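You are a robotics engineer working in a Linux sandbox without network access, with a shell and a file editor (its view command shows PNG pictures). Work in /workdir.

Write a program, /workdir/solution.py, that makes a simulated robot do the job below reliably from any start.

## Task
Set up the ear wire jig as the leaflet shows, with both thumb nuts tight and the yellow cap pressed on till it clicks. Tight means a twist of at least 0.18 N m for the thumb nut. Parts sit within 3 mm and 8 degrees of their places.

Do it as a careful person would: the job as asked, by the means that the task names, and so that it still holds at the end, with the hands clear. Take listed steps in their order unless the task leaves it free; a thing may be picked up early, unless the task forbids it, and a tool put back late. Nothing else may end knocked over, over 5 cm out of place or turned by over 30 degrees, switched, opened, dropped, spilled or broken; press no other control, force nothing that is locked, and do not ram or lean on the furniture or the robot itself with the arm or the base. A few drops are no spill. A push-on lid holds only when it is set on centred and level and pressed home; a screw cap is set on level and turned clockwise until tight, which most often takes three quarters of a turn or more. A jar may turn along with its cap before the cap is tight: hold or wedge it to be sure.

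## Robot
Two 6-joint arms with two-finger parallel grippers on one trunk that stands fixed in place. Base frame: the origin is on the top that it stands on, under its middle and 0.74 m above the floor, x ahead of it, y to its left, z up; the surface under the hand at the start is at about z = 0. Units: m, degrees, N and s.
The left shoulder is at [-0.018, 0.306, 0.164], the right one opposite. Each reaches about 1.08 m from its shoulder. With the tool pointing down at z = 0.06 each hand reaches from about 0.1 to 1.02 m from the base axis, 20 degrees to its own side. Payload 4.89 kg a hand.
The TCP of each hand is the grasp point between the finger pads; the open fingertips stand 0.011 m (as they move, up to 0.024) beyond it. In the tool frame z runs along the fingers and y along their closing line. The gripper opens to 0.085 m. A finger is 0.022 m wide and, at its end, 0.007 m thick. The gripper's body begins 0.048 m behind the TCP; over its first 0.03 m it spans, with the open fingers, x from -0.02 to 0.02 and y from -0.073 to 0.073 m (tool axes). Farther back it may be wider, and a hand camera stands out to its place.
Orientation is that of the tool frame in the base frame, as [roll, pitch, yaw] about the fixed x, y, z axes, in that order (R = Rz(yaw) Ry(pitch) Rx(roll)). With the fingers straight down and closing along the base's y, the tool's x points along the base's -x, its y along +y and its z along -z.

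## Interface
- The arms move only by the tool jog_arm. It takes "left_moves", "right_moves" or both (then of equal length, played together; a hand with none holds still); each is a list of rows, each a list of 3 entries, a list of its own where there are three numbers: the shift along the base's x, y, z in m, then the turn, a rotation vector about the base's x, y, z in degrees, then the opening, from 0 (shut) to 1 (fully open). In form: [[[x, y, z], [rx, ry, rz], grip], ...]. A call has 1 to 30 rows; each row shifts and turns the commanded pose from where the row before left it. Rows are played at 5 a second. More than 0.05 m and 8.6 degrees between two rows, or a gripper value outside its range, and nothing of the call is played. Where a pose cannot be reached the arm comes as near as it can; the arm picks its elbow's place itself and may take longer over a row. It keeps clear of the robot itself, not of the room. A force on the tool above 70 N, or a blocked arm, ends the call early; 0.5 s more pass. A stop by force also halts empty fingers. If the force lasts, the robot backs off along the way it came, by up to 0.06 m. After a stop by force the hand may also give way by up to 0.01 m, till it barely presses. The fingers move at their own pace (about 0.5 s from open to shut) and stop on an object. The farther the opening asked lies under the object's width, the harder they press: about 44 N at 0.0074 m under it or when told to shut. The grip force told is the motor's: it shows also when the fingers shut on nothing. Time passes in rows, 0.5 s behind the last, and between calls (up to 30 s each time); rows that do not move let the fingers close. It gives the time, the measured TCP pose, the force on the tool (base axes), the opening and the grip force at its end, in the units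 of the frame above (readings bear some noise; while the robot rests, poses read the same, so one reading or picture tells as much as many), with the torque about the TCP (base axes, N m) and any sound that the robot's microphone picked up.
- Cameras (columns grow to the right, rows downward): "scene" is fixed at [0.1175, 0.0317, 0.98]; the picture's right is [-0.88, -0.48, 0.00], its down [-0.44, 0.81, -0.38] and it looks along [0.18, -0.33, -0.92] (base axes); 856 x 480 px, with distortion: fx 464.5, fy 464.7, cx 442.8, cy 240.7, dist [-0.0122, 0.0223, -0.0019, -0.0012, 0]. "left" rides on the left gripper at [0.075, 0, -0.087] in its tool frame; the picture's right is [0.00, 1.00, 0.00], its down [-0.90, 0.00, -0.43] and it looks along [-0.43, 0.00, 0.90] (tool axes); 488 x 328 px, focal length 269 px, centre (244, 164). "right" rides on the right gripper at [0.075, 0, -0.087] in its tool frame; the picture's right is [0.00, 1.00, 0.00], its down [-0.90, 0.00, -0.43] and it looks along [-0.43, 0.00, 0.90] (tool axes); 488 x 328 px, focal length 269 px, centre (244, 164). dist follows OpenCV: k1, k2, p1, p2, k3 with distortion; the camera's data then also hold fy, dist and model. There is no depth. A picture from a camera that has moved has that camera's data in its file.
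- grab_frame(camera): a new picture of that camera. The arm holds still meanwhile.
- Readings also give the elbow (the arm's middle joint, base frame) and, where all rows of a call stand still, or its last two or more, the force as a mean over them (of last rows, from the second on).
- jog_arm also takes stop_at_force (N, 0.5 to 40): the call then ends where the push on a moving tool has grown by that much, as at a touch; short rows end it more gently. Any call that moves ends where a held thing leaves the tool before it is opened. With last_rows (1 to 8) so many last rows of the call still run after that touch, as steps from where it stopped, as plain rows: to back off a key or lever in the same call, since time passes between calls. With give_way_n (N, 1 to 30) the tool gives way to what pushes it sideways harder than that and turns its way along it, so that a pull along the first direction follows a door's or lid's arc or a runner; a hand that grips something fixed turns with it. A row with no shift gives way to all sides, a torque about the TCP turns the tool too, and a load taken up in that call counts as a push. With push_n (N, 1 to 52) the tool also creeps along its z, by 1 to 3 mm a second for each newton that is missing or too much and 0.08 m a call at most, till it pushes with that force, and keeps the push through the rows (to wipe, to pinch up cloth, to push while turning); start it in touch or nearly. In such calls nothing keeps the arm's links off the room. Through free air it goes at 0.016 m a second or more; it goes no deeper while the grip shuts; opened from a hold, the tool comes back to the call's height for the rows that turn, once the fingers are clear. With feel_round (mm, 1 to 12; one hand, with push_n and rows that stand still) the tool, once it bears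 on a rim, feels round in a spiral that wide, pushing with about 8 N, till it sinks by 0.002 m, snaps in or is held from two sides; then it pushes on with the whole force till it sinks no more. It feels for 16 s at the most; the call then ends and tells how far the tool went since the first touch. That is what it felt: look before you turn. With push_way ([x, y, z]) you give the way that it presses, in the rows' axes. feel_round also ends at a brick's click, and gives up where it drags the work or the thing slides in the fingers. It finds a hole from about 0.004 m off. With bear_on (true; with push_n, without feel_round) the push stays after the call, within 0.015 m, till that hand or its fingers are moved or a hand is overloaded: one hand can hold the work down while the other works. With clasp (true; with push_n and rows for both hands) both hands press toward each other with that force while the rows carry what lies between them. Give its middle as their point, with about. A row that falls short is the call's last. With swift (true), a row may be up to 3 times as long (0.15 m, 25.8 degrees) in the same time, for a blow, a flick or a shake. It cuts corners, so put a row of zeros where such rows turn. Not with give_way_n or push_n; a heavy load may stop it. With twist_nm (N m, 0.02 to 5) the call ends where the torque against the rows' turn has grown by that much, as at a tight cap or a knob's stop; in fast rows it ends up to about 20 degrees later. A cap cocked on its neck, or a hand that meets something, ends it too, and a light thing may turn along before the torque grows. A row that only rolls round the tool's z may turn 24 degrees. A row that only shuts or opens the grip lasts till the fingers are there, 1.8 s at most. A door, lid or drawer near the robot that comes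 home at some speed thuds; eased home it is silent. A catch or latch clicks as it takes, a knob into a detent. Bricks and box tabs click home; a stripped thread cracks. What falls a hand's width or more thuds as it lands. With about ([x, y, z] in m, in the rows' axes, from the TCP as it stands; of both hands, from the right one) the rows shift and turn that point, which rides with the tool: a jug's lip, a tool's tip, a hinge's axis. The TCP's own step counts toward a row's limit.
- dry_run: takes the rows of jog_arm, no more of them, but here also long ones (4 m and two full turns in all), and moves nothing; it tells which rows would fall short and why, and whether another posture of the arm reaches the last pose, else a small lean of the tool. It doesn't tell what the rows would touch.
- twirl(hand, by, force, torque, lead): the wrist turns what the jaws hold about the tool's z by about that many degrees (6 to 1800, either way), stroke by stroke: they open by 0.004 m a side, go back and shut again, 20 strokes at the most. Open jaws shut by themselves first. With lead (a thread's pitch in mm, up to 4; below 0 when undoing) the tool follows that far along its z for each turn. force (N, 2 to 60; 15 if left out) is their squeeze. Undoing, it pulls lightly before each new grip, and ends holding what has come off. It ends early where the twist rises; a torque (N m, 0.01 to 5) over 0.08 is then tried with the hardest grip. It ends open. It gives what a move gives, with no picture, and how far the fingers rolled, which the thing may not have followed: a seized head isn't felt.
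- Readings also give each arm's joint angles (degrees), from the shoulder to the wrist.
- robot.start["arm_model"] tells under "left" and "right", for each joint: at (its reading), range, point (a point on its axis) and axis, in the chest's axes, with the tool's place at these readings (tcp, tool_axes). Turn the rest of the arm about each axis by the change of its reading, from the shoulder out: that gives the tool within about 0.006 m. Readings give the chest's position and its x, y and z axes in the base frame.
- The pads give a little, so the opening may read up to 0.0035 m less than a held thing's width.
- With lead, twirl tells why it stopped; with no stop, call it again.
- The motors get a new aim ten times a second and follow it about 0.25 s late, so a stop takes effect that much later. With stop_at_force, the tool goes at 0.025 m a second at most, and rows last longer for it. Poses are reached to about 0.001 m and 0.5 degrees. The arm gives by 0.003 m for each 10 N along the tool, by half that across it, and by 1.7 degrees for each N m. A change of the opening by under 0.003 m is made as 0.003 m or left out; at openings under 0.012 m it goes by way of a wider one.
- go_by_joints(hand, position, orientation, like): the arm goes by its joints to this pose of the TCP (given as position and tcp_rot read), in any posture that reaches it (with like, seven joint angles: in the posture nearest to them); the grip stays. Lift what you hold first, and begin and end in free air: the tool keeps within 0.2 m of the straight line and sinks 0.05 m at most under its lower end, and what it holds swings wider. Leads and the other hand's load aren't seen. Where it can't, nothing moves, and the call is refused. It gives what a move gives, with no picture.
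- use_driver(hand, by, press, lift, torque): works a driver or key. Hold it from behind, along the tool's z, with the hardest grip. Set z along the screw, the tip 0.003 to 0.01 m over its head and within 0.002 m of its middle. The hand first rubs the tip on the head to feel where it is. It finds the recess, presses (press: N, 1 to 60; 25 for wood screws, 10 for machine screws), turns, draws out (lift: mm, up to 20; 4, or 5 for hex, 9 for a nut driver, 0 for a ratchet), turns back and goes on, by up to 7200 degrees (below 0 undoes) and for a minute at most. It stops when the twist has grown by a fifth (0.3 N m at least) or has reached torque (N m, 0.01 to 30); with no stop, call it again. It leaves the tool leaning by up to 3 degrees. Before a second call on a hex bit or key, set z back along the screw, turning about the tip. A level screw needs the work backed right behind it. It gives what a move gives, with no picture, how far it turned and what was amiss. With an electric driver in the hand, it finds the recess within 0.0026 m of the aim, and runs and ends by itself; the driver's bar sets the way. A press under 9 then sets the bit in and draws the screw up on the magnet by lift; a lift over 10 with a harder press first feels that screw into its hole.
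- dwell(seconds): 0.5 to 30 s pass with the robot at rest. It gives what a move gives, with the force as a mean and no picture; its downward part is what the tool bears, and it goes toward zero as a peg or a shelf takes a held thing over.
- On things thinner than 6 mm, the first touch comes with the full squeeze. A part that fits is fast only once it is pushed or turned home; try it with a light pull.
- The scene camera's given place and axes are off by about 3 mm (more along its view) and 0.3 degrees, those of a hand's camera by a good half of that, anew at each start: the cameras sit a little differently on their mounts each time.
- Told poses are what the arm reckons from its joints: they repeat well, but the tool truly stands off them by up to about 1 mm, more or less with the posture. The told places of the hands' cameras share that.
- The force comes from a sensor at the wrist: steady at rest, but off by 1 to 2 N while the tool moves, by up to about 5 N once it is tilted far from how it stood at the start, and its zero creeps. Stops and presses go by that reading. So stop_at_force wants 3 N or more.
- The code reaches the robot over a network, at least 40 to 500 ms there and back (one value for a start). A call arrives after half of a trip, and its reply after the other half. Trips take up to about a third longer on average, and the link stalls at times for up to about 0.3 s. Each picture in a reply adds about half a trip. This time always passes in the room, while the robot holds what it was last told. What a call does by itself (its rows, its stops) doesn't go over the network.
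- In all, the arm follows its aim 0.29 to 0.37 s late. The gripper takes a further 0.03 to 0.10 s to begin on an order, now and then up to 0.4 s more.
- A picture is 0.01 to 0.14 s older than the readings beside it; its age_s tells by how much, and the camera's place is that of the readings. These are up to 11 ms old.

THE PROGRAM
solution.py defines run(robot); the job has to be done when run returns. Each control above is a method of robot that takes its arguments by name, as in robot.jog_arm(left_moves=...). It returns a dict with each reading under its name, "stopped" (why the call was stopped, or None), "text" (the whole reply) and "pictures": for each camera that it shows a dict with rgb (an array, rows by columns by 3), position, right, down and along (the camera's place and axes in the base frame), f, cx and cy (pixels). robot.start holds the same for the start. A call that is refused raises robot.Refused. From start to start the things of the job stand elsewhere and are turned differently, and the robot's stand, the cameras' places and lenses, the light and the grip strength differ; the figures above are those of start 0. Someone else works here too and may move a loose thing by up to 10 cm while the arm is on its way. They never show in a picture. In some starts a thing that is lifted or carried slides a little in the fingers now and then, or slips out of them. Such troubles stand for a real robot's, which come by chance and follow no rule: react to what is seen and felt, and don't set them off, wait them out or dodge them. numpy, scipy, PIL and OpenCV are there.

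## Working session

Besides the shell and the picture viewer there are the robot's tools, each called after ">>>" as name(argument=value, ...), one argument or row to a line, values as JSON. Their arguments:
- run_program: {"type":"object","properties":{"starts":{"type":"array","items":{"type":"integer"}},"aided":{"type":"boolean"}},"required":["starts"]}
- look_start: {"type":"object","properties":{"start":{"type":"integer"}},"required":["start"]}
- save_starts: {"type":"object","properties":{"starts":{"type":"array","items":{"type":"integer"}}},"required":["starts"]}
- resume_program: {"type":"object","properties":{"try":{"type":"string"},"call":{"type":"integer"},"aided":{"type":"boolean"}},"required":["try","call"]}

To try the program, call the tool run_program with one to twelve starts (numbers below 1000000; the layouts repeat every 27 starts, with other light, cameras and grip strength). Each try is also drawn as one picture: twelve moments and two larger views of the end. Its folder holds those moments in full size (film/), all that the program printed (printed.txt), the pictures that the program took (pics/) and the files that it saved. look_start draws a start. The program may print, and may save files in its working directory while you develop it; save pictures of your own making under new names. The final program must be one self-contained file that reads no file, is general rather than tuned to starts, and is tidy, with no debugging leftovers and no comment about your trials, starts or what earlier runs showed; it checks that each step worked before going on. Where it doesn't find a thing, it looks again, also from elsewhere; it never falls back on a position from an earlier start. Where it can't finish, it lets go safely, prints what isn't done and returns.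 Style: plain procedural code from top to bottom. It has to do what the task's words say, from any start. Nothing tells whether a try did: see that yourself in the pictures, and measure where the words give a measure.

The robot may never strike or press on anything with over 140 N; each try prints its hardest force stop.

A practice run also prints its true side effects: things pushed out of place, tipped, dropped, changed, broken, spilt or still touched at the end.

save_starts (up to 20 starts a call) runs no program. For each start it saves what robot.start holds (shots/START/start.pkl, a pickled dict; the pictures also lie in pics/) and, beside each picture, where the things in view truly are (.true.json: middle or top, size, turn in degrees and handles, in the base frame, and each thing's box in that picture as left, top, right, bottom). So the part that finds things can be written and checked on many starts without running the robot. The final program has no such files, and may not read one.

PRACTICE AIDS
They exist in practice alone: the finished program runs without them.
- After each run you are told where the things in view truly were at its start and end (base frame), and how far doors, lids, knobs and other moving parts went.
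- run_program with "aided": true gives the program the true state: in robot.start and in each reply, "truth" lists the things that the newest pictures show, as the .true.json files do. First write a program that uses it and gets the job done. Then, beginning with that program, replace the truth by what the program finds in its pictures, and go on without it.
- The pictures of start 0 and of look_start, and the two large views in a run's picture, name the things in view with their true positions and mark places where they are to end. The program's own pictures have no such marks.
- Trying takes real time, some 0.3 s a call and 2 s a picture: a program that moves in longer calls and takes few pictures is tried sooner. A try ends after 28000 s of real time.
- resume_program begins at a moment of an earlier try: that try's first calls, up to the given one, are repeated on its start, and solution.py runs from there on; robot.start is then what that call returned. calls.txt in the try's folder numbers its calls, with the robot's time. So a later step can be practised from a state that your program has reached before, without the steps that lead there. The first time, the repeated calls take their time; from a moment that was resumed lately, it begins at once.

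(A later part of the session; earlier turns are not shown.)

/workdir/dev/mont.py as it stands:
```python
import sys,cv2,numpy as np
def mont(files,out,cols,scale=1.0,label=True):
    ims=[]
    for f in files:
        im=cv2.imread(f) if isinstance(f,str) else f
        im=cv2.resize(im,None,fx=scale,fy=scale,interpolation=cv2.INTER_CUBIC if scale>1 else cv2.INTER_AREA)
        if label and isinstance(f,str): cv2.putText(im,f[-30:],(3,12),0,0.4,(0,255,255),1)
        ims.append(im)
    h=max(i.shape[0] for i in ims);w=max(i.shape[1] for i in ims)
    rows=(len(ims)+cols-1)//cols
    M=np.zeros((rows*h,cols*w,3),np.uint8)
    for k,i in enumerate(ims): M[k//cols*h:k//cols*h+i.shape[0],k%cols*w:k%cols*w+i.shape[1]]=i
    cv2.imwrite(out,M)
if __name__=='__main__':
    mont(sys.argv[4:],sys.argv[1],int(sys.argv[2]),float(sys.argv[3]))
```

View /workdir/dev/m1.png

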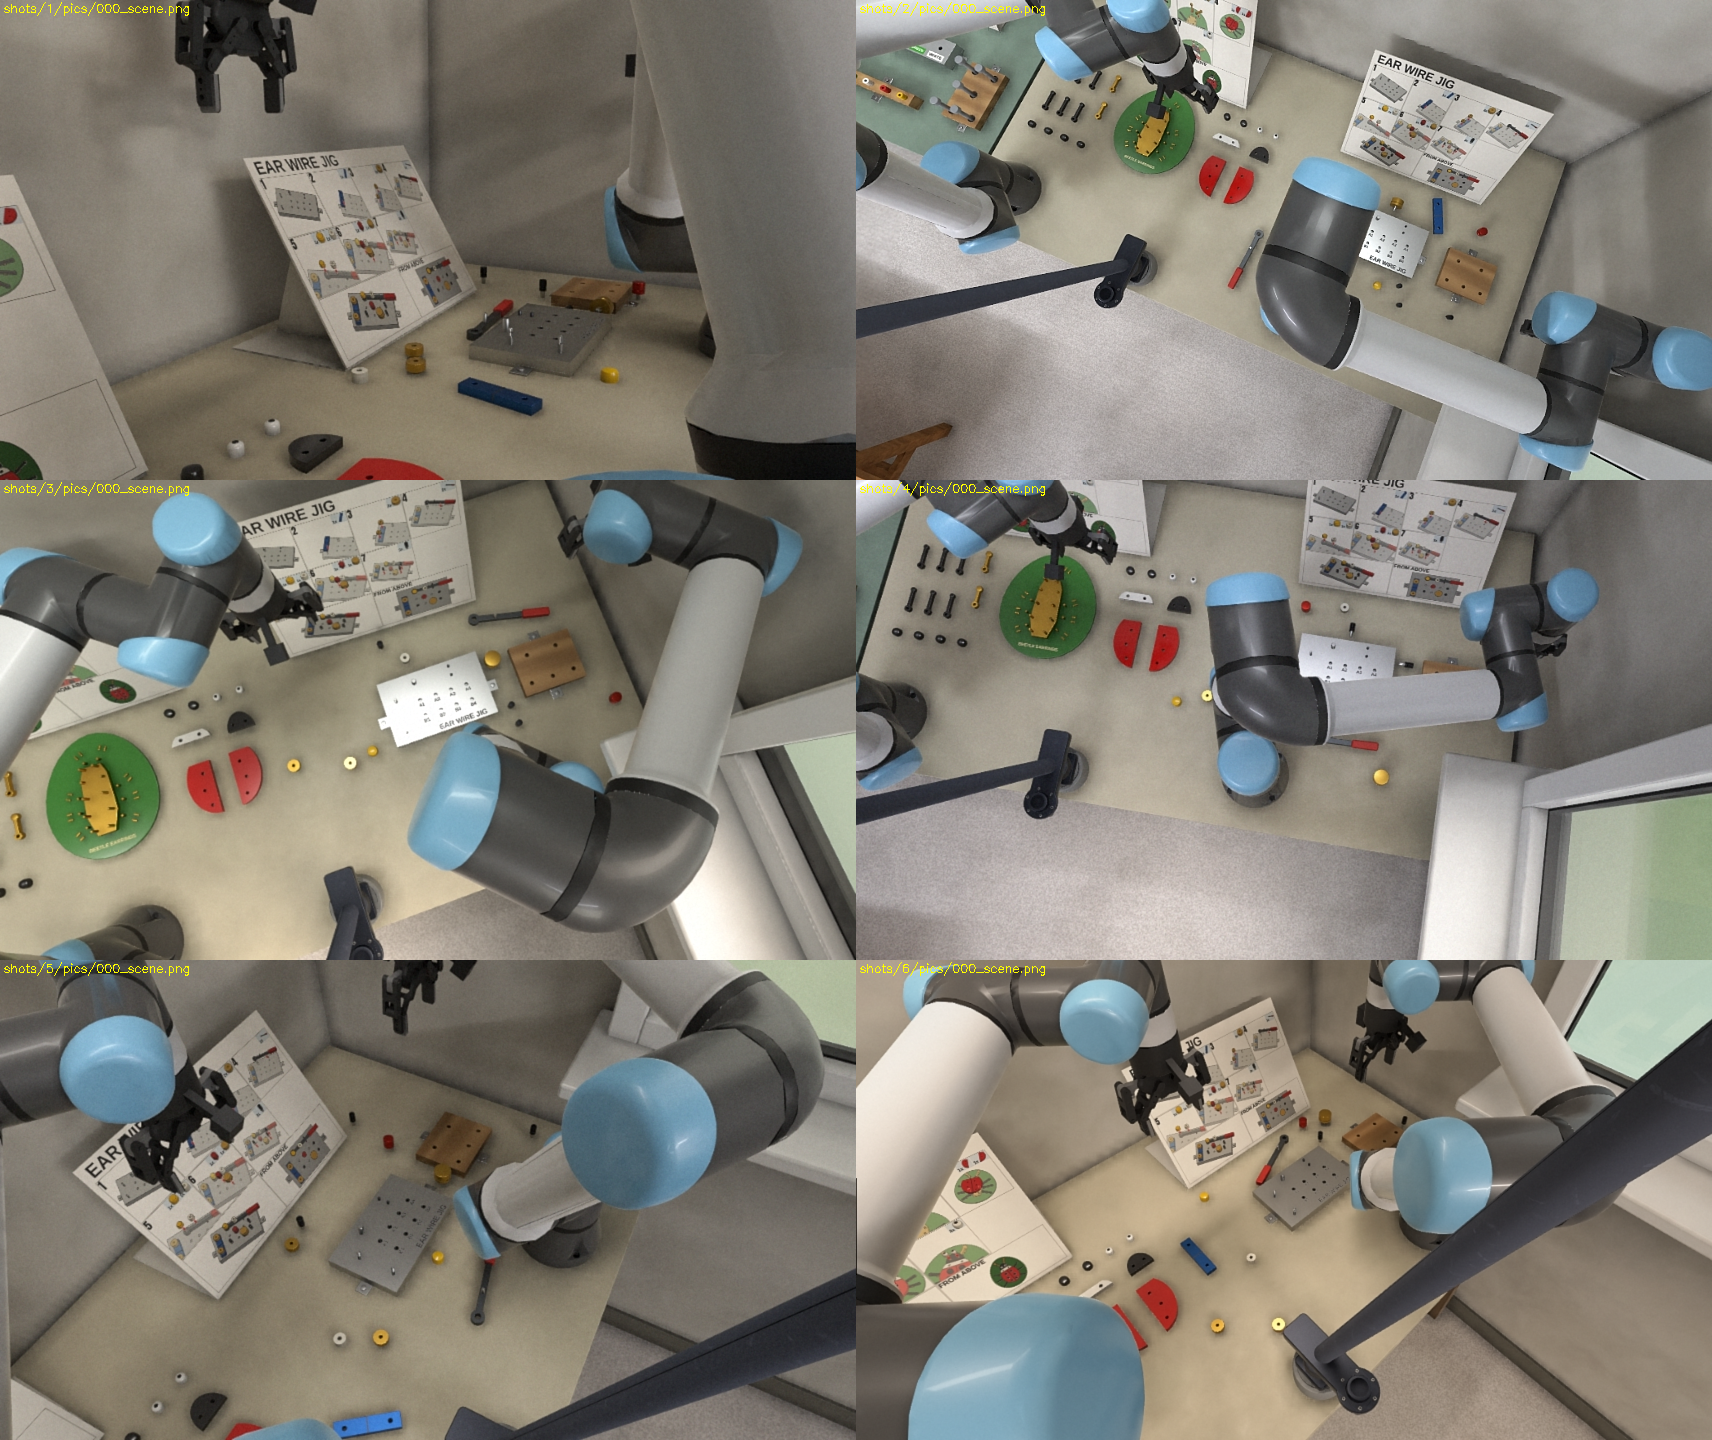

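View /workdir/dev/m2.png

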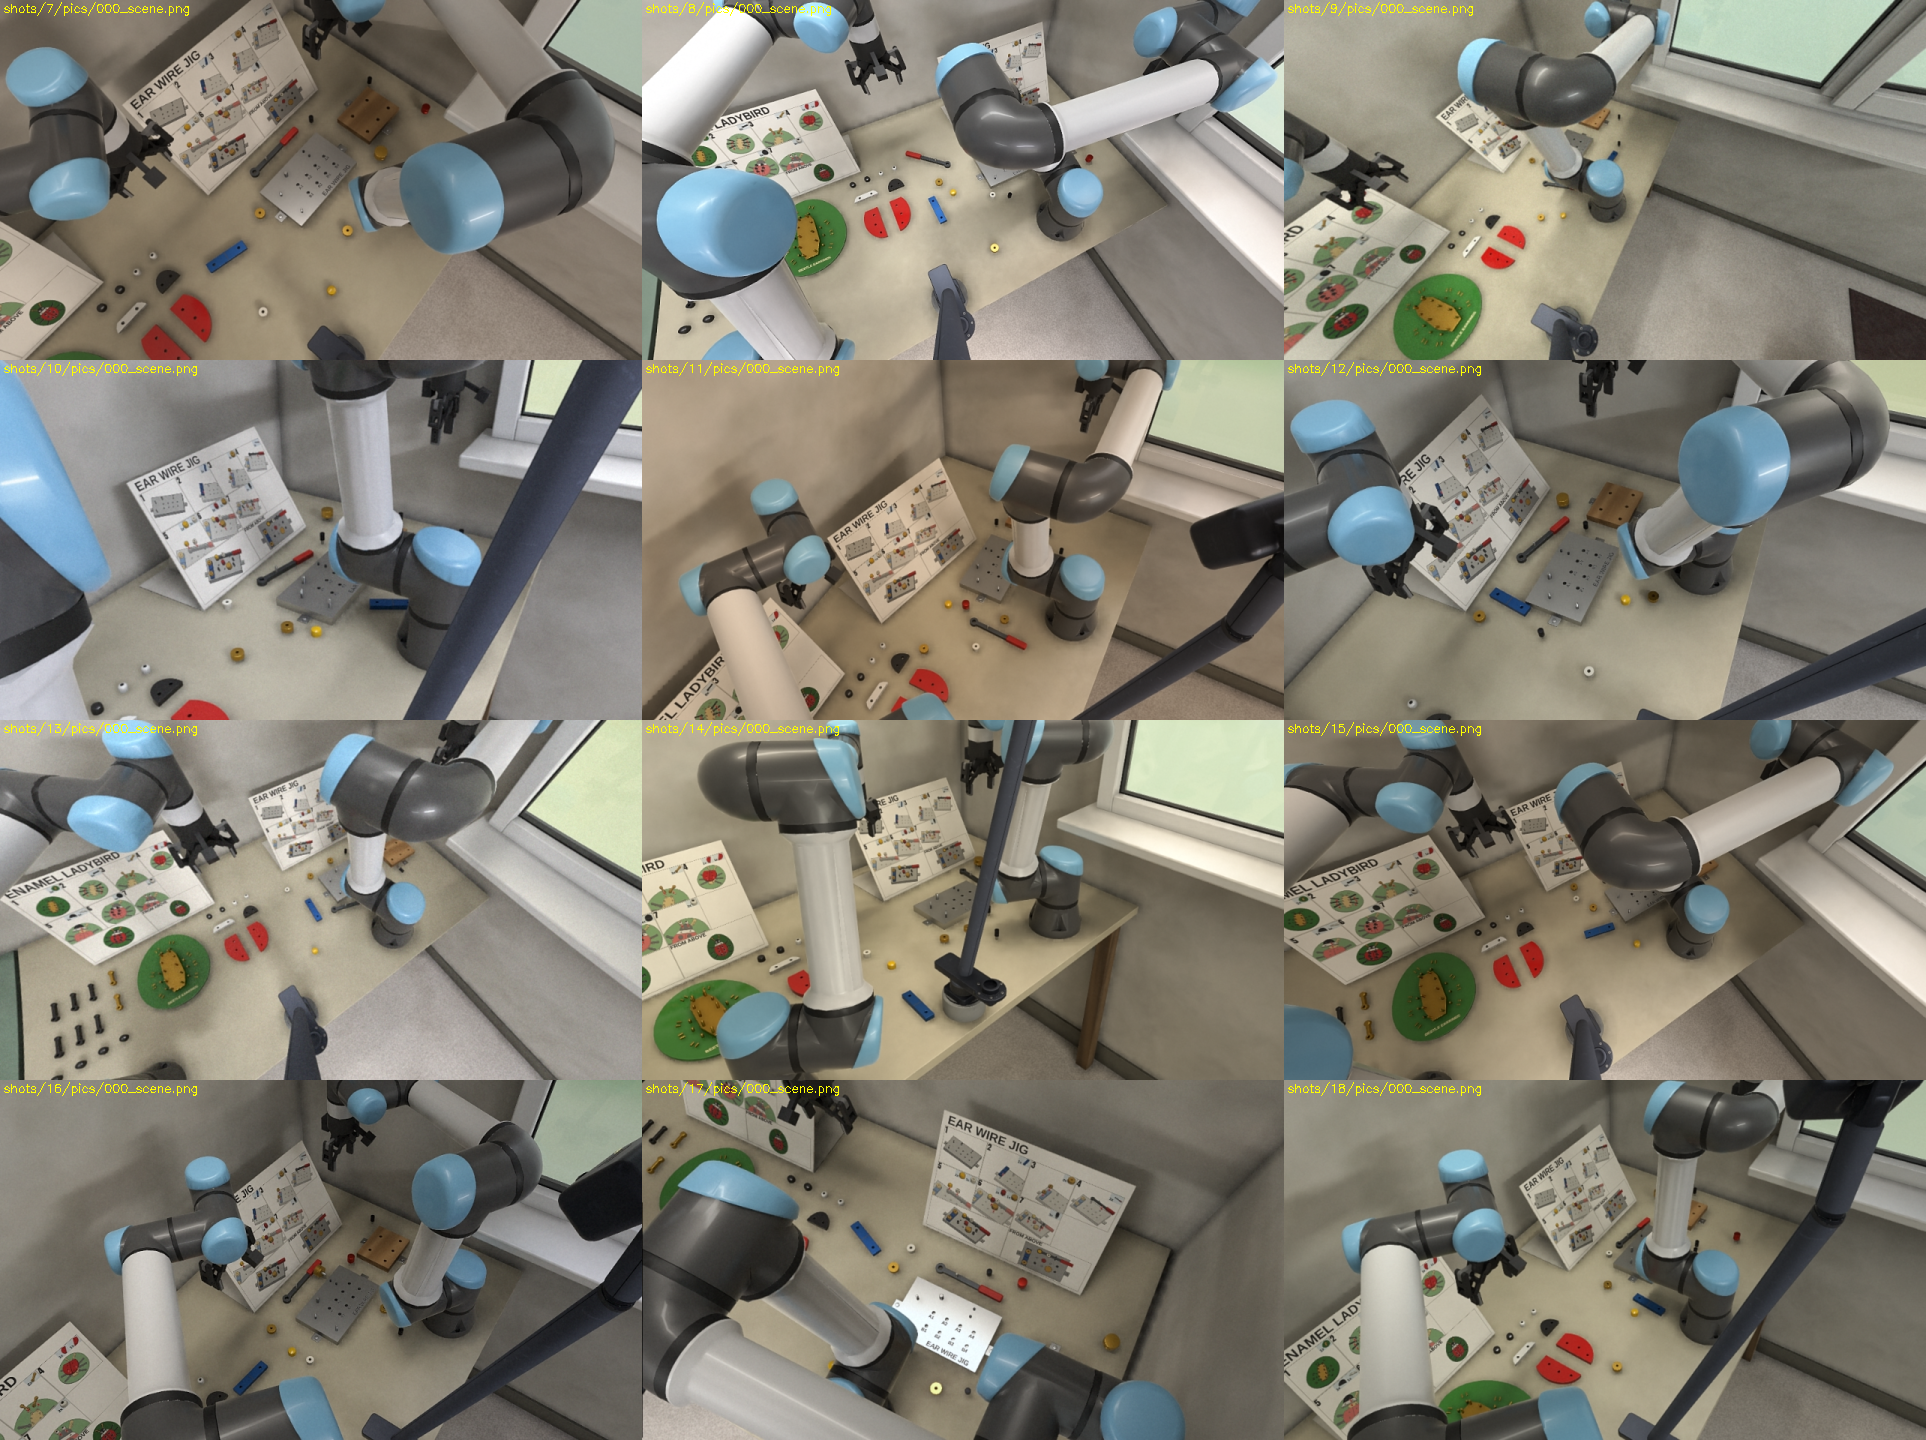

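```bash
cd /workdir; cat > dev/tab.py <<'E'
import json,pickle,sys
for s in range(27):
    seen={}
    for c in ['scene','left','right']:
        for t in json.load(open(f'shots/{s}/pics/000_{c}.true.json'))['things']:
            if any(k in t['name'] for k in ['ladybird','wing']): continue
            seen[(t['name'],tuple(t['centre']))]=t
    d=pickle.load(open(f'shots/{s}/start.pkl','rb'))
    print(s,d['left_position'],d['right_position'],d['chest position'],d['arm_model']['right']['point'][0])
    print('   '+'; '.join(f"{k[0]} {k[1][0]:.2f},{k[1][1]:.2f},{k[1][2]*1000:.0f} y{t['yaw']:.0f} t{t['tilt']}" for k,t in sorted(seen.items()) if k[1][1]<0.3))
E
python3 dev/tab.py
```

```text
0 [0.4738, -0.0252, 0.257] [0.4508, -0.5362, 0.3034] [-0.0, 0.0, 0.1641] [0.06, -0.42, 0.0]
   bending lever 0.45,-0.20,13 y88 t0; large former 0.43,-0.41,17 y-87 t0; leaflet 0.62,-0.30,133 y-90 t0; nylon roller 0.14,-0.13,7 y-178 t0; pivot cap 0.37,-0.07,8 y-39 t0; stop peg 0.21,-0.28,17 y153 t0; stop peg 0.49,-0.35,17 y142 t0; thumb nut 0.26,0.07,8 y25 t0; thumb nut 0.38,-0.01,8 y9 t0; wire guide 0.18,-0.21,6 y130 t0
1 [0.561, -0.0037, 0.3325] [0.2478, -0.6422, 0.2998] [0.0, -0.0001, 0.1639] [0.06, -0.42, 0.0]
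   bending lever 0.43,-0.37,13 y-85 t0; large former 0.29,-0.47,17 y175 t90; nylon roller 0.49,-0.09,7 y-156 t0; pivot cap 0.22,-0.23,8 y107 t0; small former 0.26,-0.61,17 y121 t0; stop peg 0.34,-0.47,6 y0 t90; stop peg 0.41,-0.55,17 y-63 t0; stop peg 0.54,-0.59,17 y135 t0; thumb nut 0.44,-0.15,8 y-178 t0; thumb nut 0.47,-0.20,8 y164 t0; wire guide 0.31,-0.12,6 y79 t0
2 [0.3852, -0.0554, 0.2972] [0.2084, -0.9153, 0.2935] [0.0001, 0.0001, 0.1641] [0.06, -0.42, 0.0]
   bending lever 0.14,-0.26,13 y176 t0; large former 0.43,-0.58,17 y89 t90; nylon roller 0.42,-0.42,7 y-135 t0; pivot cap 0.21,-0.61,8 y147 t0; small former 0.45,-0.82,17 y-54 t0; stop peg 0.18,-0.68,17 y67 t0; stop peg 0.20,-0.82,17 y86 t0; stop peg 0.23,-0.67,17 y124 t0; wire guide 0.45,-0.70,6 y-68 t0
3 [0.4693, -0.0738, 0.2727] [0.4387, -0.6027, 0.2633] [0.0, -0.0001, 0.1641] [0.06, -0.42, 0.0]
   bending lever 0.45,-0.49,13 y-103 t0; large former 0.37,-0.42,17 y-120 t0; leaflet 0.61,-0.23,133 y-91 t0; nylon roller 0.44,-0.25,7 y-116 t0; pivot cap 0.27,-0.12,8 y-107 t0; small former 0.21,-0.63,17 y97 t0; stop peg 0.22,-0.42,17 y-157 t0; stop peg 0.26,-0.42,17 y18 t0; stop peg 0.48,-0.20,17 y-34 t0; thumb nut 0.26,-0.07,8 y179 t0; thumb nut 0.30,0.04,8 y91 t0
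4 [0.3839, -0.0573, 0.3176] [0.3505, -0.8884, 0.2567] [-0.0001, -0.0001, 0.1639] [0.06, -0.42, 0.0]
   bending lever 0.16,-0.59,13 y-88 t0; large former 0.10,-0.70,17 y-119 t0; nylon roller 0.48,-0.56,7 y76 t0; pivot cap 0.20,-0.21,8 y-140 t0; small former 0.46,-0.47,17 y-93 t0; stop peg 0.37,-0.72,6 y0 t90; stop peg 0.43,-0.58,6 y89 t90; thumb nut 0.22,-0.28,8 y-149 t0; wire guide 0.33,-0.36,6 y-138 t0
5 [0.4673, -0.0834, 0.3458] [0.3768, -0.474, 0.3425] [0.0002, 0.0001, 0.1639] [0.06, -0.42, 0.0]
   bending lever 0.14,-0.27,13 y-76 t0; large former 0.31,-0.43,17 y-99 t0; leaflet 0.63,-0.23,133 y-89 t0; nylon roller 0.30,-0.06,7 y129 t0; pivot cap 0.23,-0.27,8 y-137 t0; small former 0.44,-0.46,17 y153 t0; stop peg 0.19,-0.62,17 y-30 t0; stop peg 0.49,-0.21,17 y-1 t0; stop peg 0.55,-0.48,17 y169 t0; thumb nut 0.25,-0.09,8 y-145 t0; thumb nut 0.48,-0.17,8 y77 t0; wire guide 0.19,0.04,6 y127 t0
6 [0.3878, -0.0288, 0.3505] [0.317, -0.4629, 0.2643] [-0.0, -0.0, 0.164] [0.06, -0.42, 0.0]
   bending lever 0.45,-0.28,13 y116 t0; large former 0.46,-0.48,17 y22 t0; leaflet 0.62,-0.28,133 y-89 t0; nylon roller 0.27,-0.06,7 y-100 t0; pivot cap 0.47,-0.08,8 y19 t0; small former 0.49,-0.42,17 y-22 t0; stop peg 0.24,-0.36,17 y-59 t0; stop peg 0.31,-0.62,17 y164 t0; stop peg 0.42,-0.42,17 y157 t0; thumb nut 0.12,-0.00,8 y60 t0; thumb nut 0.19,0.09,8 y-1 t0; wire guide 0.35,0.02,6 y-90 t0
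7 [0.4747, -0.0188, 0.2992] [0.4248, -0.4809, 0.2667] [-0.0, 0.0002, 0.1641] [0.06, -0.42, 0.0]
   bending lever 0.45,-0.28,13 y-90 t0; large former 0.23,-0.45,17 y-60 t0; leaflet 0.59,-0.30,133 y-92 t0; nylon roller 0.20,0.04,7 y-75 t0; pivot cap 0.11,-0.10,8 y-127 t0; small former 0.21,-0.63,17 y116 t0; stop peg 0.39,-0.61,17 y150 t0; stop peg 0.43,-0.41,17 y-132 t0; thumb nut 0.17,-0.23,8 y-82 t0; thumb nut 0.36,-0.13,8 y2 t0; wire guide 0.35,-0.00,6 y-15 t0
8 [0.5572, -0.0654, 0.3085] [0.1627, -0.676, 0.2928] [0.0, -0.0001, 0.1638] [0.06, -0.42, 0.0]
   bending lever 0.47,-0.12,13 y46 t0; large former 0.46,-0.61,17 y-26 t0; nylon roller 0.23,-0.26,7 y-21 t0; pivot cap 0.30,-0.14,8 y-138 t0; small former 0.20,-0.65,17 y-35 t0; stop peg 0.20,-0.31,17 y-139 t0; stop peg 0.41,-0.75,17 y43 t0; thumb nut 0.07,-0.18,8 y160 t0; thumb nut 0.36,-0.12,8 y164 t0; wire guide 0.27,-0.07,6 y-88 t0
9 [0.5538, -0.0896, 0.2738] [0.2005, -0.8129, 0.2862] [-0.0, -0.0001, 0.1641] [0.06, -0.42, 0.0]
   bending lever 0.26,-0.42,13 y-165 t0; large former 0.42,-0.58,17 y-77 t0; nylon roller 0.23,-0.55,7 y-179 t0; pivot cap 0.19,-0.31,8 y74 t0; small former 0.35,-0.94,17 y-173 t0; stop peg 0.14,-0.71,17 y156 t0; stop peg 0.21,-0.86,17 y-25 t0; stop peg 0.48,-0.70,17 y168 t0; thumb nut 0.26,-0.26,8 y-144 t0; thumb nut 0.45,-0.47,8 y-47 t0; wire guide 0.14,-0.62,6 y-5 t0
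10 [0.5603, -0.0098, 0.3439] [0.2048, -0.7909, 0.2906] [0.0, 0.0001, 0.1641] [0.06, -0.42, 0.0]
   bending lever 0.46,-0.49,13 y-102 t0; large former 0.50,-0.77,17 y-147 t0; leaflet 0.63,0.23,133 y-90 t0; nylon roller 0.49,-0.31,7 y-110 t0; pivot cap 0.28,-0.33,8 y-1 t0; small former 0.23,-0.66,17 y154 t0; stop peg 0.14,-0.83,17 y121 t0; stop peg 0.31,-0.85,17 y-120 t0; stop peg 0.45,-0.64,17 y-85 t0; thumb nut 0.33,-0.31,8 y162 t0; thumb nut 0.37,-0.20,8 y-138 t0; wire guide 0.18,-0.49,6 y119 t0
11 [0.5611, -0.0164, 0.338] [0.2051, -0.7965, 0.3992] [-0.0, 0.0001, 0.1639] [0.06, -0.42, 0.0]
   bending lever 0.23,-0.28,13 y178 t0; large former 0.47,-0.76,17 y175 t0; leaflet 0.63,0.23,133 y-90 t0; nylon roller 0.26,-0.21,7 y98 t0; pivot cap 0.40,-0.30,8 y86 t0; small former 0.34,-0.31,17 y-86 t0; stop peg 0.17,-0.62,17 y99 t0; stop peg 0.23,-0.68,17 y24 t0; stop peg 0.41,-0.64,17 y-102 t0; thumb nut 0.23,-0.32,8 y141 t0; thumb nut 0.38,-0.14,8 y62 t0; wire guide 0.16,-0.53,6 y-158 t0
12 [0.4723, -0.0481, 0.2653] [0.3659, -0.5344, 0.3167] [-0.0002, -0.0001, 0.1641] [0.06, -0.42, 0.0]
   bending lever 0.45,-0.35,13 y-107 t0; large former 0.46,-0.48,17 y144 t0; leaflet 0.61,-0.31,133 y-89 t0; nylon roller 0.20,-0.08,7 y55 t0; pivot cap 0.20,-0.27,8 y52 t0; stop peg 0.33,-0.12,17 y-136 t0; stop peg 0.37,-0.42,17 y20 t0; thumb nut 0.14,-0.30,8 y-42 t0; thumb nut 0.48,-0.10,8 y-82 t0; wire guide 0.43,-0.16,6 y-98 t0
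13 [0.3879, -0.0227, 0.3483] [0.3095, -0.7725, 0.3484] [0.0001, 0.0, 0.164] [0.06, -0.42, 0.0]
   bending lever 0.22,-0.37,13 y-107 t0; large former 0.42,-0.77,17 y164 t0; nylon roller 0.42,-0.19,7 y152 t0; pivot cap 0.15,-0.14,8 y122 t0; small former 0.46,-0.58,17 y-13 t0; stop peg 0.24,-0.63,6 y92 t90; stop peg 0.36,-0.79,17 y77 t0; stop peg 0.44,-0.49,17 y138 t0; thumb nut 0.43,-0.30,8 y116 t0; thumb nut 0.45,-0.41,8 y68 t0; wire guide 0.29,-0.23,6 y85 t0
14 [0.4713, -0.0543, 0.2557] [0.4374, -0.4886, 0.2967] [-0.0001, -0.0001, 0.1639] [0.06, -0.42, 0.0]
   bending lever 0.39,-0.43,13 y173 t0; large former 0.46,-0.51,17 y-4 t0; leaflet 0.60,-0.34,133 y-88 t0; nylon roller 0.31,0.05,7 y76 t0; pivot cap 0.23,0.04,8 y44 t0; stop peg 0.13,-0.24,17 y68 t0; stop peg 0.22,-0.31,17 y4 t0; stop peg 0.49,-0.63,17 y-48 t0; thumb nut 0.21,-0.21,8 y88 t0; thumb nut 0.22,-0.14,8 y139 t0; wire guide 0.07,0.08,6 y-95 t0
15 [0.4747, -0.0171, 0.2918] [0.173, -0.6866, 0.3097] [0.0, 0.0, 0.164] [0.06, -0.42, 0.0]
   bending lever 0.39,-0.38,13 y-93 t0; large former 0.36,-0.69,17 y91 t90; nylon roller 0.38,-0.17,7 y-129 t0; pivot cap 0.13,-0.26,8 y-55 t0; small former 0.17,-0.50,17 y-23 t0; stop peg 0.36,-0.58,6 y86 t90; stop peg 0.44,-0.56,17 y52 t0; thumb nut 0.32,-0.21,8 y48 t0; thumb nut 0.43,-0.19,8 y-161 t0; wire guide 0.23,-0.18,6 y-13 t0
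16 [0.4713, -0.0608, 0.2897] [0.4873, -0.5288, 0.2813] [-0.0001, -0.0001, 0.1641] [0.06, -0.42, 0.0]
   bending lever 0.46,-0.29,13 y-90 t0; large former 0.43,-0.34,17 y-92 t90; leaflet 0.59,-0.34,133 y-93 t0; nylon roller 0.29,-0.09,7 y-137 t0; pivot cap 0.35,-0.09,8 y-134 t0; small former 0.38,-0.43,17 y-177 t0; stop peg 0.14,-0.29,17 y-61 t0; stop peg 0.41,-0.60,17 y102 t0; thumb nut 0.21,-0.34,8 y-164 t0; thumb nut 0.43,-0.11,8 y-134 t0; wire guide 0.39,0.03,6 y175 t0
17 [0.5511, -0.1025, 0.259] [0.2048, -0.7927, 0.3123] [-0.0001, -0.0, 0.1641] [0.06, -0.42, 0.0]
   bending lever 0.44,-0.48,13 y-92 t0; large former 0.46,-0.83,17 y-3 t0; nylon roller 0.46,-0.32,7 y112 t0; pivot cap 0.14,-0.30,8 y-6 t0; small former 0.49,-0.60,17 y-105 t0; stop peg 0.22,-0.59,17 y24 t0; stop peg 0.48,-0.52,17 y-85 t0; thumb nut 0.19,-0.53,8 y152 t0; thumb nut 0.40,-0.30,8 y-46 t0; wire guide 0.43,-0.20,6 y156 t0
18 [0.3884, -0.0025, 0.3473] [0.2073, -0.9228, 0.3318] [-0.0, -0.0001, 0.164] [0.06, -0.42, 0.0]
   bending lever 0.43,-0.64,13 y-96 t0; large former 0.45,-0.86,17 y-5 t0; leaf plaque 0.37,0.13,18 y-90 t0; nylon roller 0.44,-0.51,7 y30 t0; pivot cap 0.25,-0.34,8 y-62 t0; small former 0.12,-0.79,17 y147 t0; stop peg 0.21,-0.65,17 y-28 t0; stop peg 0.22,-0.69,17 y167 t0; stop peg 0.35,-0.94,17 y-132 t0; thumb nut 0.19,-0.16,8 y31 t0; thumb nut 0.37,-0.39,8 y-66 t0; wire guide 0.23,-0.39,6 y84 t0
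19 [0.5614, -0.0065, 0.3261] [0.2574, -0.6492, 0.323] [0.0, 0.0, 0.1641] [0.06, -0.42, 0.0]
   bending lever 0.46,-0.27,13 y-86 t0; large former 0.32,-0.69,17 y116 t0; leaflet 0.61,-0.29,133 y-93 t0; nylon roller 0.45,-0.02,7 y160 t0; pivot cap 0.17,-0.18,8 y11 t0; small former 0.23,-0.65,11 y106 t90; stop peg 0.20,-0.36,17 y-95 t0; stop peg 0.23,-0.27,6 y91 t90; stop peg 0.37,-0.65,17 y-32 t0; thumb nut 0.39,-0.18,8 y161 t0; thumb nut 0.42,-0.11,8 y-34 t0; wire guide 0.18,-0.08,6 y-161 t0
20 [0.4676, -0.0851, 0.3381] [0.3401, -0.4476, 0.2918] [-0.0001, -0.0, 0.164] [0.06, -0.42, 0.0]
   bending lever 0.42,0.03,13 y176 t0; large former 0.17,-0.31,17 y84 t0; leaflet 0.59,-0.30,133 y-91 t0; nylon roller 0.17,-0.26,7 y144 t0; pivot cap 0.08,0.00,8 y93 t0; small former 0.42,-0.56,11 y-90 t90; stop peg 0.34,-0.63,17 y31 t0; stop peg 0.44,-0.45,17 y-7 t0; stop peg 0.45,-0.34,17 y-130 t0; thumb nut 0.24,-0.01,8 y-64 t0; thumb nut 0.41,-0.07,8 y-36 t0; wire guide 0.35,-0.11,6 y-1 t0
21 [0.4732, -0.0403, 0.2616] [0.4183, -0.431, 0.2796] [-0.0001, 0.0, 0.1641] [0.06, -0.42, 0.0]
   bending lever 0.41,-0.64,14 y-93 t2; large former 0.41,-0.78,17 y-40 t0; leaflet 0.63,-0.53,133 y-91 t0; nylon roller 0.49,-0.29,7 y-98 t0; pivot cap 0.28,-0.15,8 y130 t0; small former 0.18,-0.81,17 y-111 t0; stop peg 0.32,-0.63,7 y-40 t81; stop peg 0.46,-0.60,17 y16 t0; thumb nut 0.06,-0.17,8 y41 t0; wire guide 0.38,-0.17,6 y-176 t0
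22 [0.4739, -0.0239, 0.2862] [0.2069, -0.9233, 0.3504] [-0.0, 0.0002, 0.1639] [0.06, -0.42, 0.0]
   bending lever 0.41,-0.67,13 y-101 t0; large former 0.39,-0.83,17 y-153 t0; leaf plaque 0.32,0.08,18 y-90 t0; leaflet 0.58,0.08,133 y-90 t0; pivot cap 0.30,-0.34,8 y13 t0; small former 0.15,-0.73,17 y132 t0; stop peg 0.19,-0.76,17 y19 t0; stop peg 0.32,-0.97,17 y169 t0; stop peg 0.35,-0.78,17 y84 t0; thumb nut 0.10,-0.72,8 y1 t0; thumb nut 0.24,-0.29,8 y130 t0; wire guide 0.40,-0.48,6 y11 t0
23 [0.4718, -0.0548, 0.267] [0.138, -0.6567, 0.3706] [0.0001, 0.0001, 0.1641] [0.06, -0.42, 0.0]
   bending lever 0.42,-0.33,13 y-92 t0; large former 0.39,-0.48,17 y-153 t0; nylon roller 0.20,0.06,7 y-122 t0; pivot cap 0.28,-0.10,8 y-41 t0; small former 0.47,-0.43,17 y-104 t0; stop peg 0.20,-0.44,17 y-75 t0; stop peg 0.26,-0.45,17 y94 t0; stop peg 0.47,-0.50,17 y46 t0; thumb nut 0.16,-0.27,8 y128 t0; thumb nut 0.21,-0.35,8 y41 t0; wire guide 0.43,-0.18,6 y-106 t0
24 [0.3868, -0.0337, 0.345] [0.4432, -0.51, 0.262] [0.0001, -0.0, 0.1642] [0.06, -0.42, 0.0]
   bending lever 0.34,-0.14,13 y180 t0; large former 0.48,-0.42,17 y-162 t0; leaflet 0.62,-0.32,133 y-92 t0; nylon roller 0.22,-0.01,7 y161 t0; pivot cap 0.20,-0.12,8 y61 t0; small former 0.51,-0.65,17 y-152 t0; stop peg 0.49,-0.28,17 y-109 t0; thumb nut 0.18,-0.28,8 y-12 t0; thumb nut 0.43,-0.35,8 y-178 t0; wire guide 0.52,-0.03,6 y-152 t0
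25 [0.4698, -0.0687, 0.2629] [0.2044, -0.7937, 0.3158] [0.0002, -0.0, 0.164] [0.06, -0.42, 0.0]
   bending lever 0.43,-0.42,13 y85 t0; large former 0.24,-0.71,17 y-90 t90; nylon roller 0.24,-0.35,7 y124 t0; pivot cap 0.19,-0.39,8 y87 t0; small former 0.24,-0.56,17 y108 t0; stop peg 0.24,-0.63,17 y-33 t0; stop peg 0.47,-0.74,17 y12 t0; stop peg 0.47,-0.80,17 y111 t0; thumb nut 0.19,-0.51,8 y124 t0; thumb nut 0.27,-0.25,8 y139 t0; wire guide 0.15,-0.12,6 y18 t0
26 [0.473, -0.0455, 0.2904] [0.4306, -0.5473, 0.3533] [0.0, 0.0001, 0.1639] [0.06, -0.42, 0.0]
   bending lever 0.45,-0.21,13 y100 t0; large former 0.34,-0.35,23 y122 t0; leaflet 0.60,-0.38,133 y-90 t0; nylon roller 0.17,-0.03,7 y120 t0; pivot cap 0.11,-0.06,8 y-28 t0; stop peg 0.40,-0.49,6 y-1 t90; stop peg 0.43,-0.40,17 y-100 t0; thumb nut 0.20,-0.19,8 y44 t0; thumb nut 0.47,-0.01,8 y-69 t0; wire guide 0.35,-0.06,6 y136 t0
```

>>> look_start(
  start=2,
)

```text
clock: 0.0
left_position: [0.3852, -0.0554, 0.2972]
left_tcp_rot: [-180.0, 0.1, -179.9]
left_force: [0.0, 0.0, 0.0]
left_moment: [0.0, 0.0, 0.0]
left_opening: 0.0851
left_grasp_force: 0.0
left_joint angles: [42.2, 9.6, 0.0, 86.9, 96.5, 90.1, 42.3]
left_elbow: [0.107, 0.367, 0.5831]
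right_position: [0.2084, -0.9153, 0.2935]
right_tcp_rot: [179.9, 0.1, -180.0]
right_force: [0.0, 0.0, 0.0]
right_moment: [0.0, 0.0, 0.0]
right_opening: 0.0851
right_grasp_force: 0.1
right_joint angles: [-88.4, 1.5, 0.0, 96.3, 97.7, 89.9, -88.4]
right_elbow: [0.0669, -0.4312, 0.5889]
chest position: [0.0001, 0.0001, 0.1641]
chest axes: [[1.0, 0.0004, 0.0], [-0.0004, 1.0, 0.0], [0.0, 0.0, 1.0]]
pictures: runs/003_start2/pics/000_scene.png, runs/003_start2/pics/000_right.png, runs/003_start2/pics/000_left.png
```

View /workdir/runs/003_start2/pics/000_scene.png

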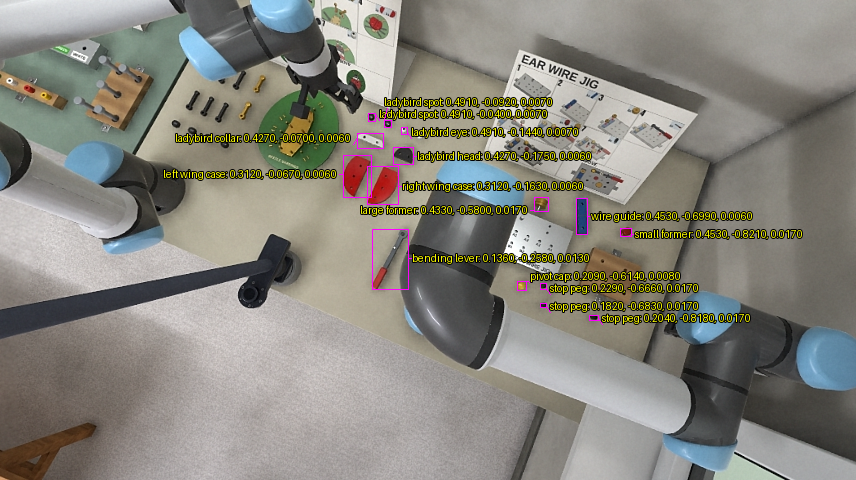

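```bash
cd /workdir; python3 dev/mont.py dev/m1.png 4 1 shots/{1,2,3,4,5,6,21,26,16,19,20,24}/pics/000_right.png; python3 dev/mont.py dev/m2.png 3 0.75 shots/{19,20,21,22,23,24,25,26,27}/pics/000_scene.png
```

```text
(no output)
```

View /workdir/dev/m1.png

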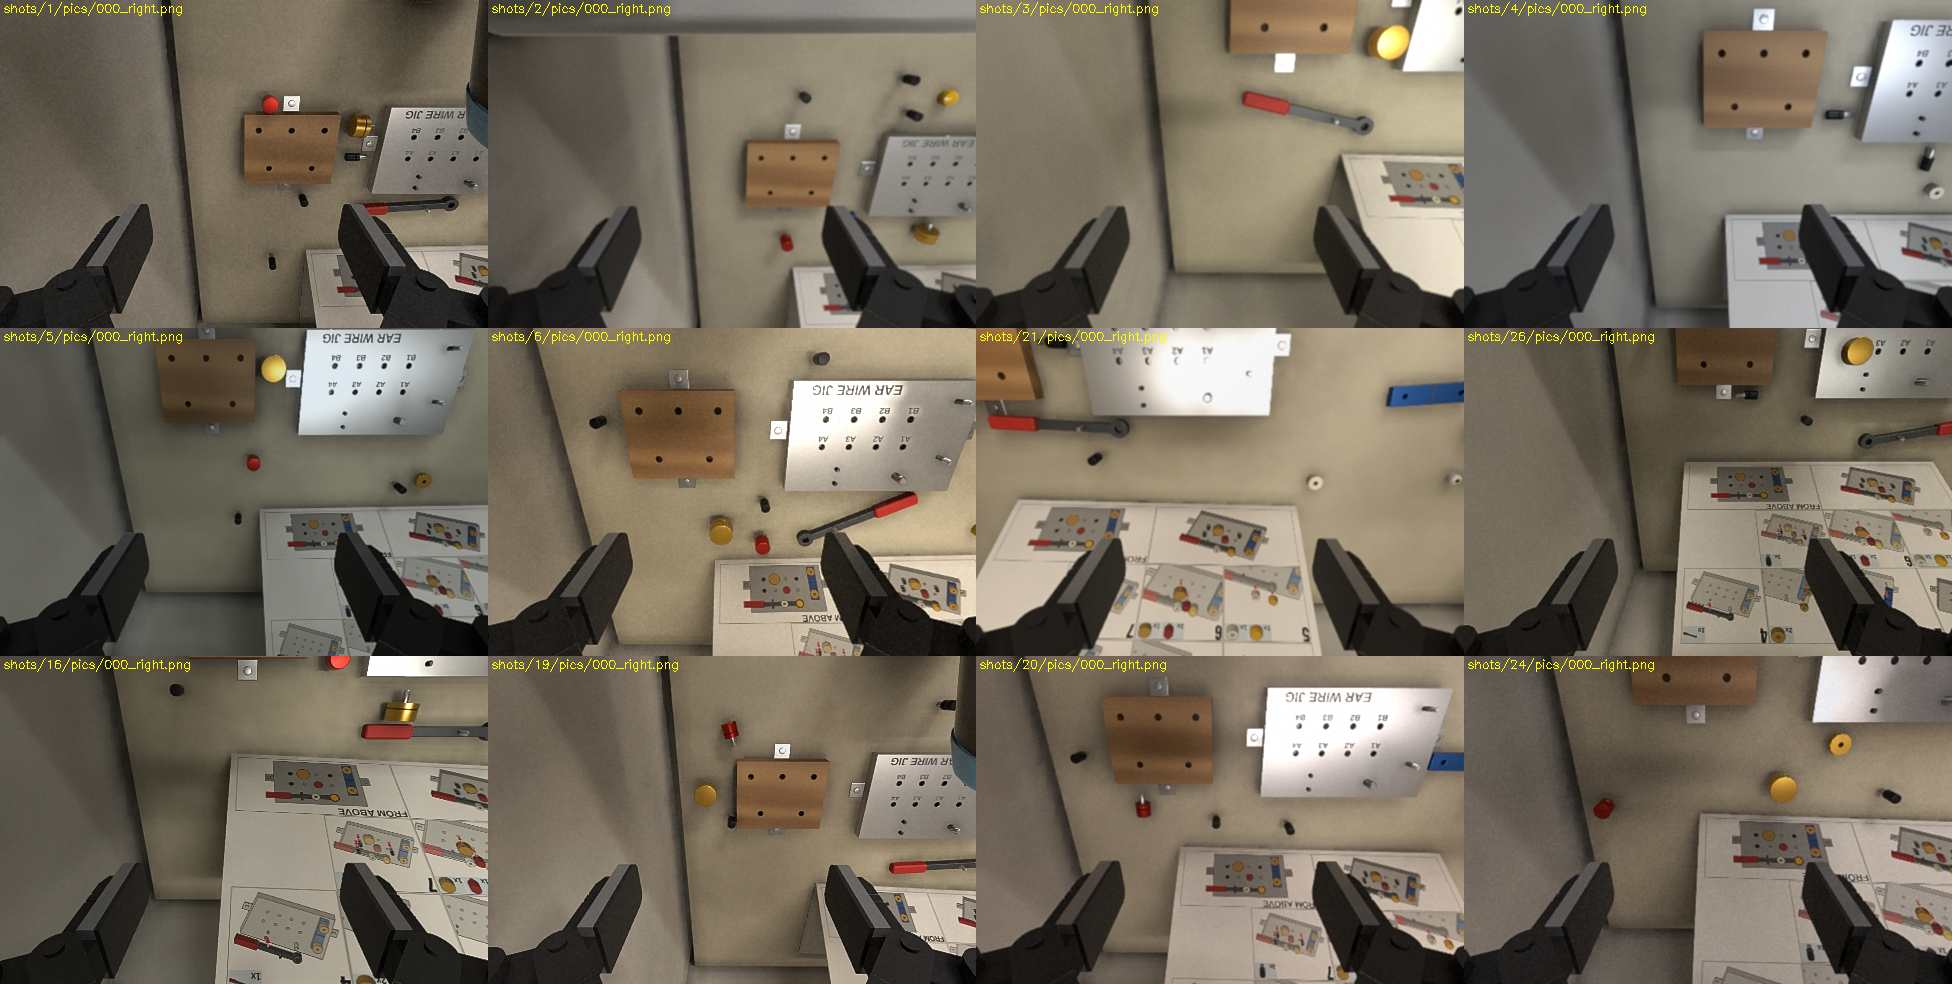

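View /workdir/dev/m2.png

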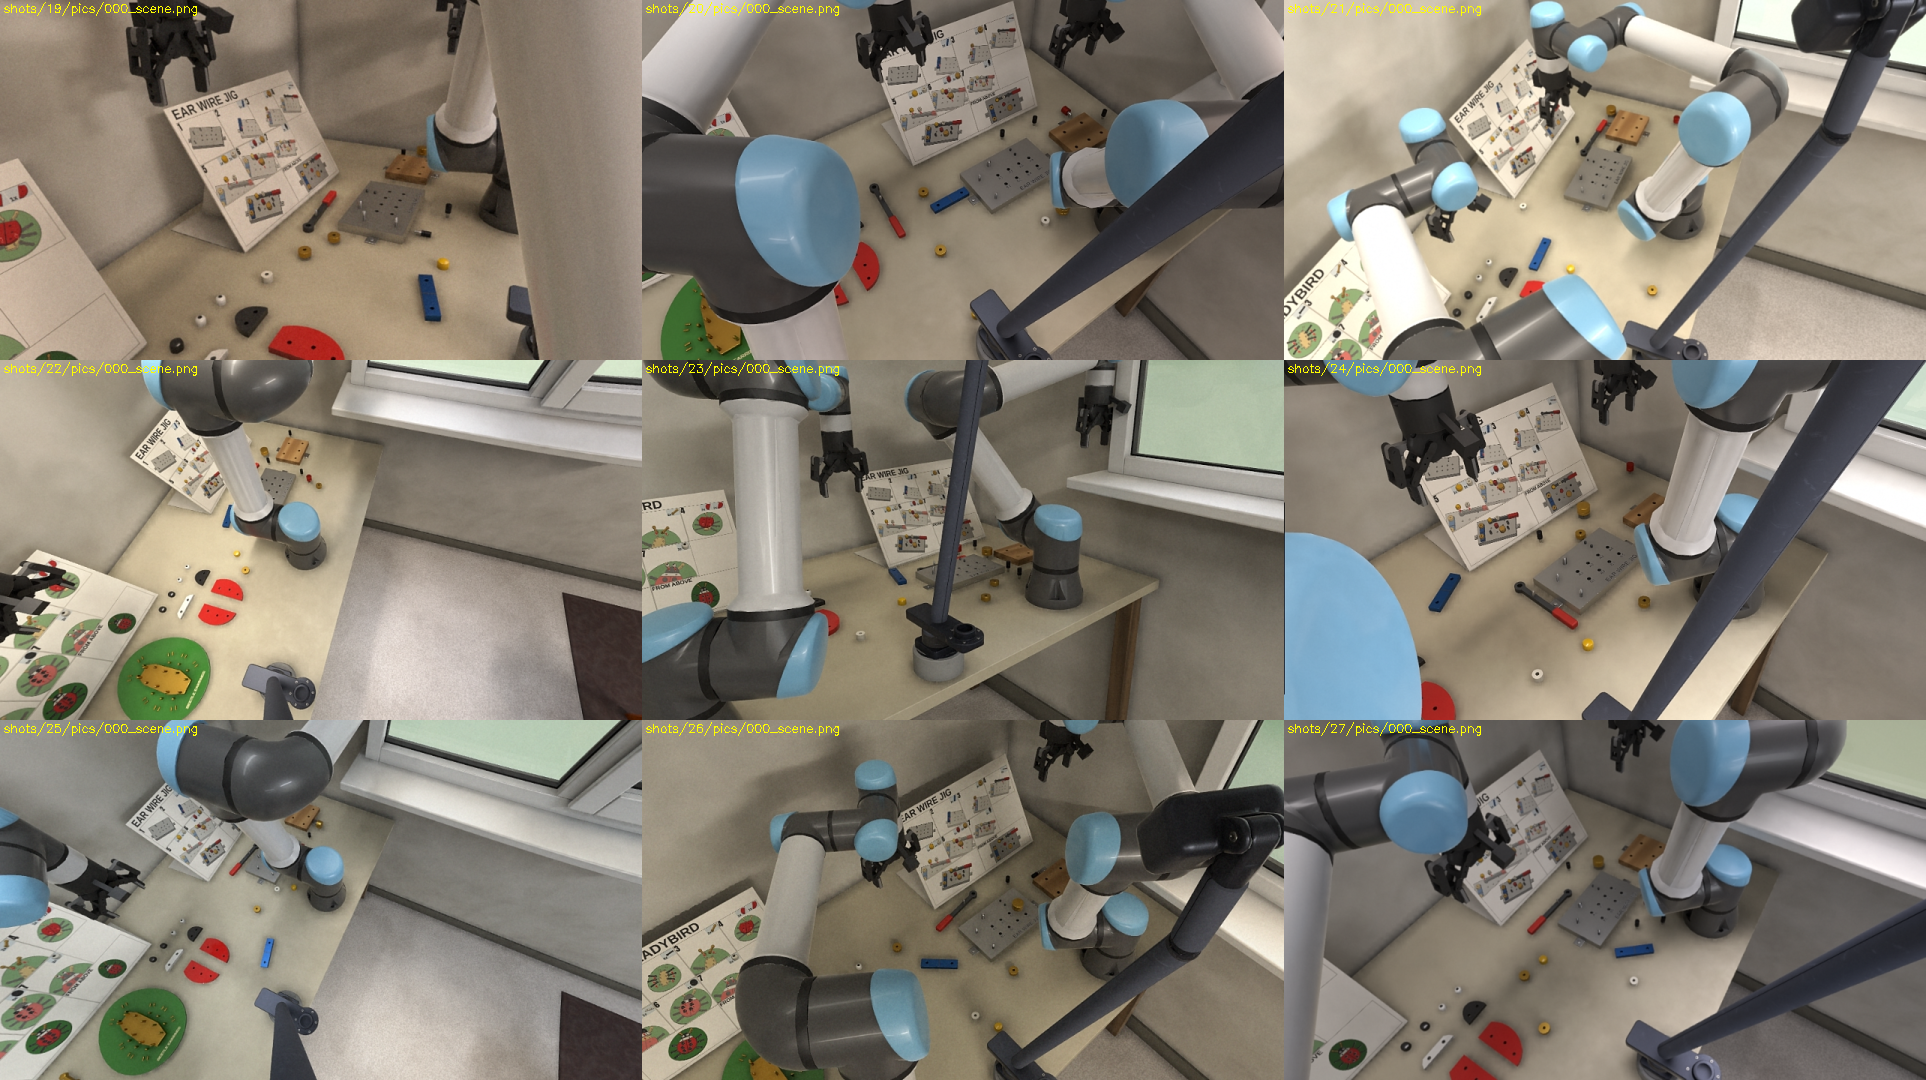

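```bash
cd /workdir; cat > dev/base.py <<'E'
import numpy as np, cv2, pickle
from scipy.spatial.transform import Rotation as Rot
DOWN=np.diag([-1.,1.,-1.])
S={}
def Rz(a): return Rot.from_euler('z',a,degrees=True).as_matrix()
def Ry(a): return Rot.from_euler('y',a,degrees=True).as_matrix()
def Rx(a): return Rot.from_euler('x',a,degrees=True).as_matrix()
def pose(h):
    r=S['r']; return np.array(r[h+'_position']),Rot.from_euler('xyz',r[h+'_tcp_rot'],degrees=True).as_matrix()
def move(robot,h,p,R=None,g=None,step=0.045,**kw):
    p0,R0=pose(h)
    if R is None: R=R0
    if g is None: g=S.get('g'+h,1.0)
    S['g'+h]=g
    d=np.array(p)-p0; rv=Rot.from_matrix(R@R0.T).as_rotvec(degrees=True)
    n=int(max(1,np.ceil(np.linalg.norm(d)/step),np.ceil(np.linalg.norm(rv)/8)))
    rows=[[list(d/n),list(rv/n),g]]*n
    while rows:
        r=robot.jog_arm(**{h+'_moves':rows[:30]},**kw); rows=rows[30:]
        S['r']=r
        if r['stopped']: print('STOP',r['stopped']);break
    p1,R1=pose(h)
    print('move',h,np.round(p,4),'err',np.round((p1-p)*1000,1),np.round(Rot.from_matrix(R1@R.T).as_rotvec(degrees=True),1),'F',r[h+'_force'],'t',r['clock'],'q',r[h+'_joint angles'])
    return r
E
cat dev/base.py > solution.py; cat >> solution.py <<'E'
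def run(robot):
    S['r']=robot.start
    print(robot.start['truth'])
    r=move(robot,'left',[0.4,0.3,0.3],DOWN)
    print(r['text'], r['pictures'].keys())
    R=Ry(-28)@DOWN
    for y in (-0.42,-0.3,-0.18):
        move(robot,'right',[0.55,y,0.25],R); robot.grab_frame(camera='right')
    for y in (-0.18,-0.3,-0.42):
        move(robot,'right',[0.51,y,0.18],R); robot.grab_frame(camera='right')
    for y in (-0.40,-0.2):
        move(robot,'right',[0.50,y,0.11],R); r=robot.grab_frame(camera='right')
    print(r['text'])
    move(robot,'right',[0.38,-0.27,0.12],DOWN); r=robot.grab_frame(camera='right')
    move(robot,'right',[0.38,-0.27,0.08],DOWN); r=robot.grab_frame(camera='right')
    print(r['truth'])
    move(robot,'right',[0.45,-0.2,0.07],DOWN); r=robot.grab_frame(camera='right')
    r=robot.grab_frame(camera='scene')
    print(robot.dry_run(right_moves=[[[-0.3,-0.1,0],[0,0,0],1]]))
E
```

```text
(no output)
```

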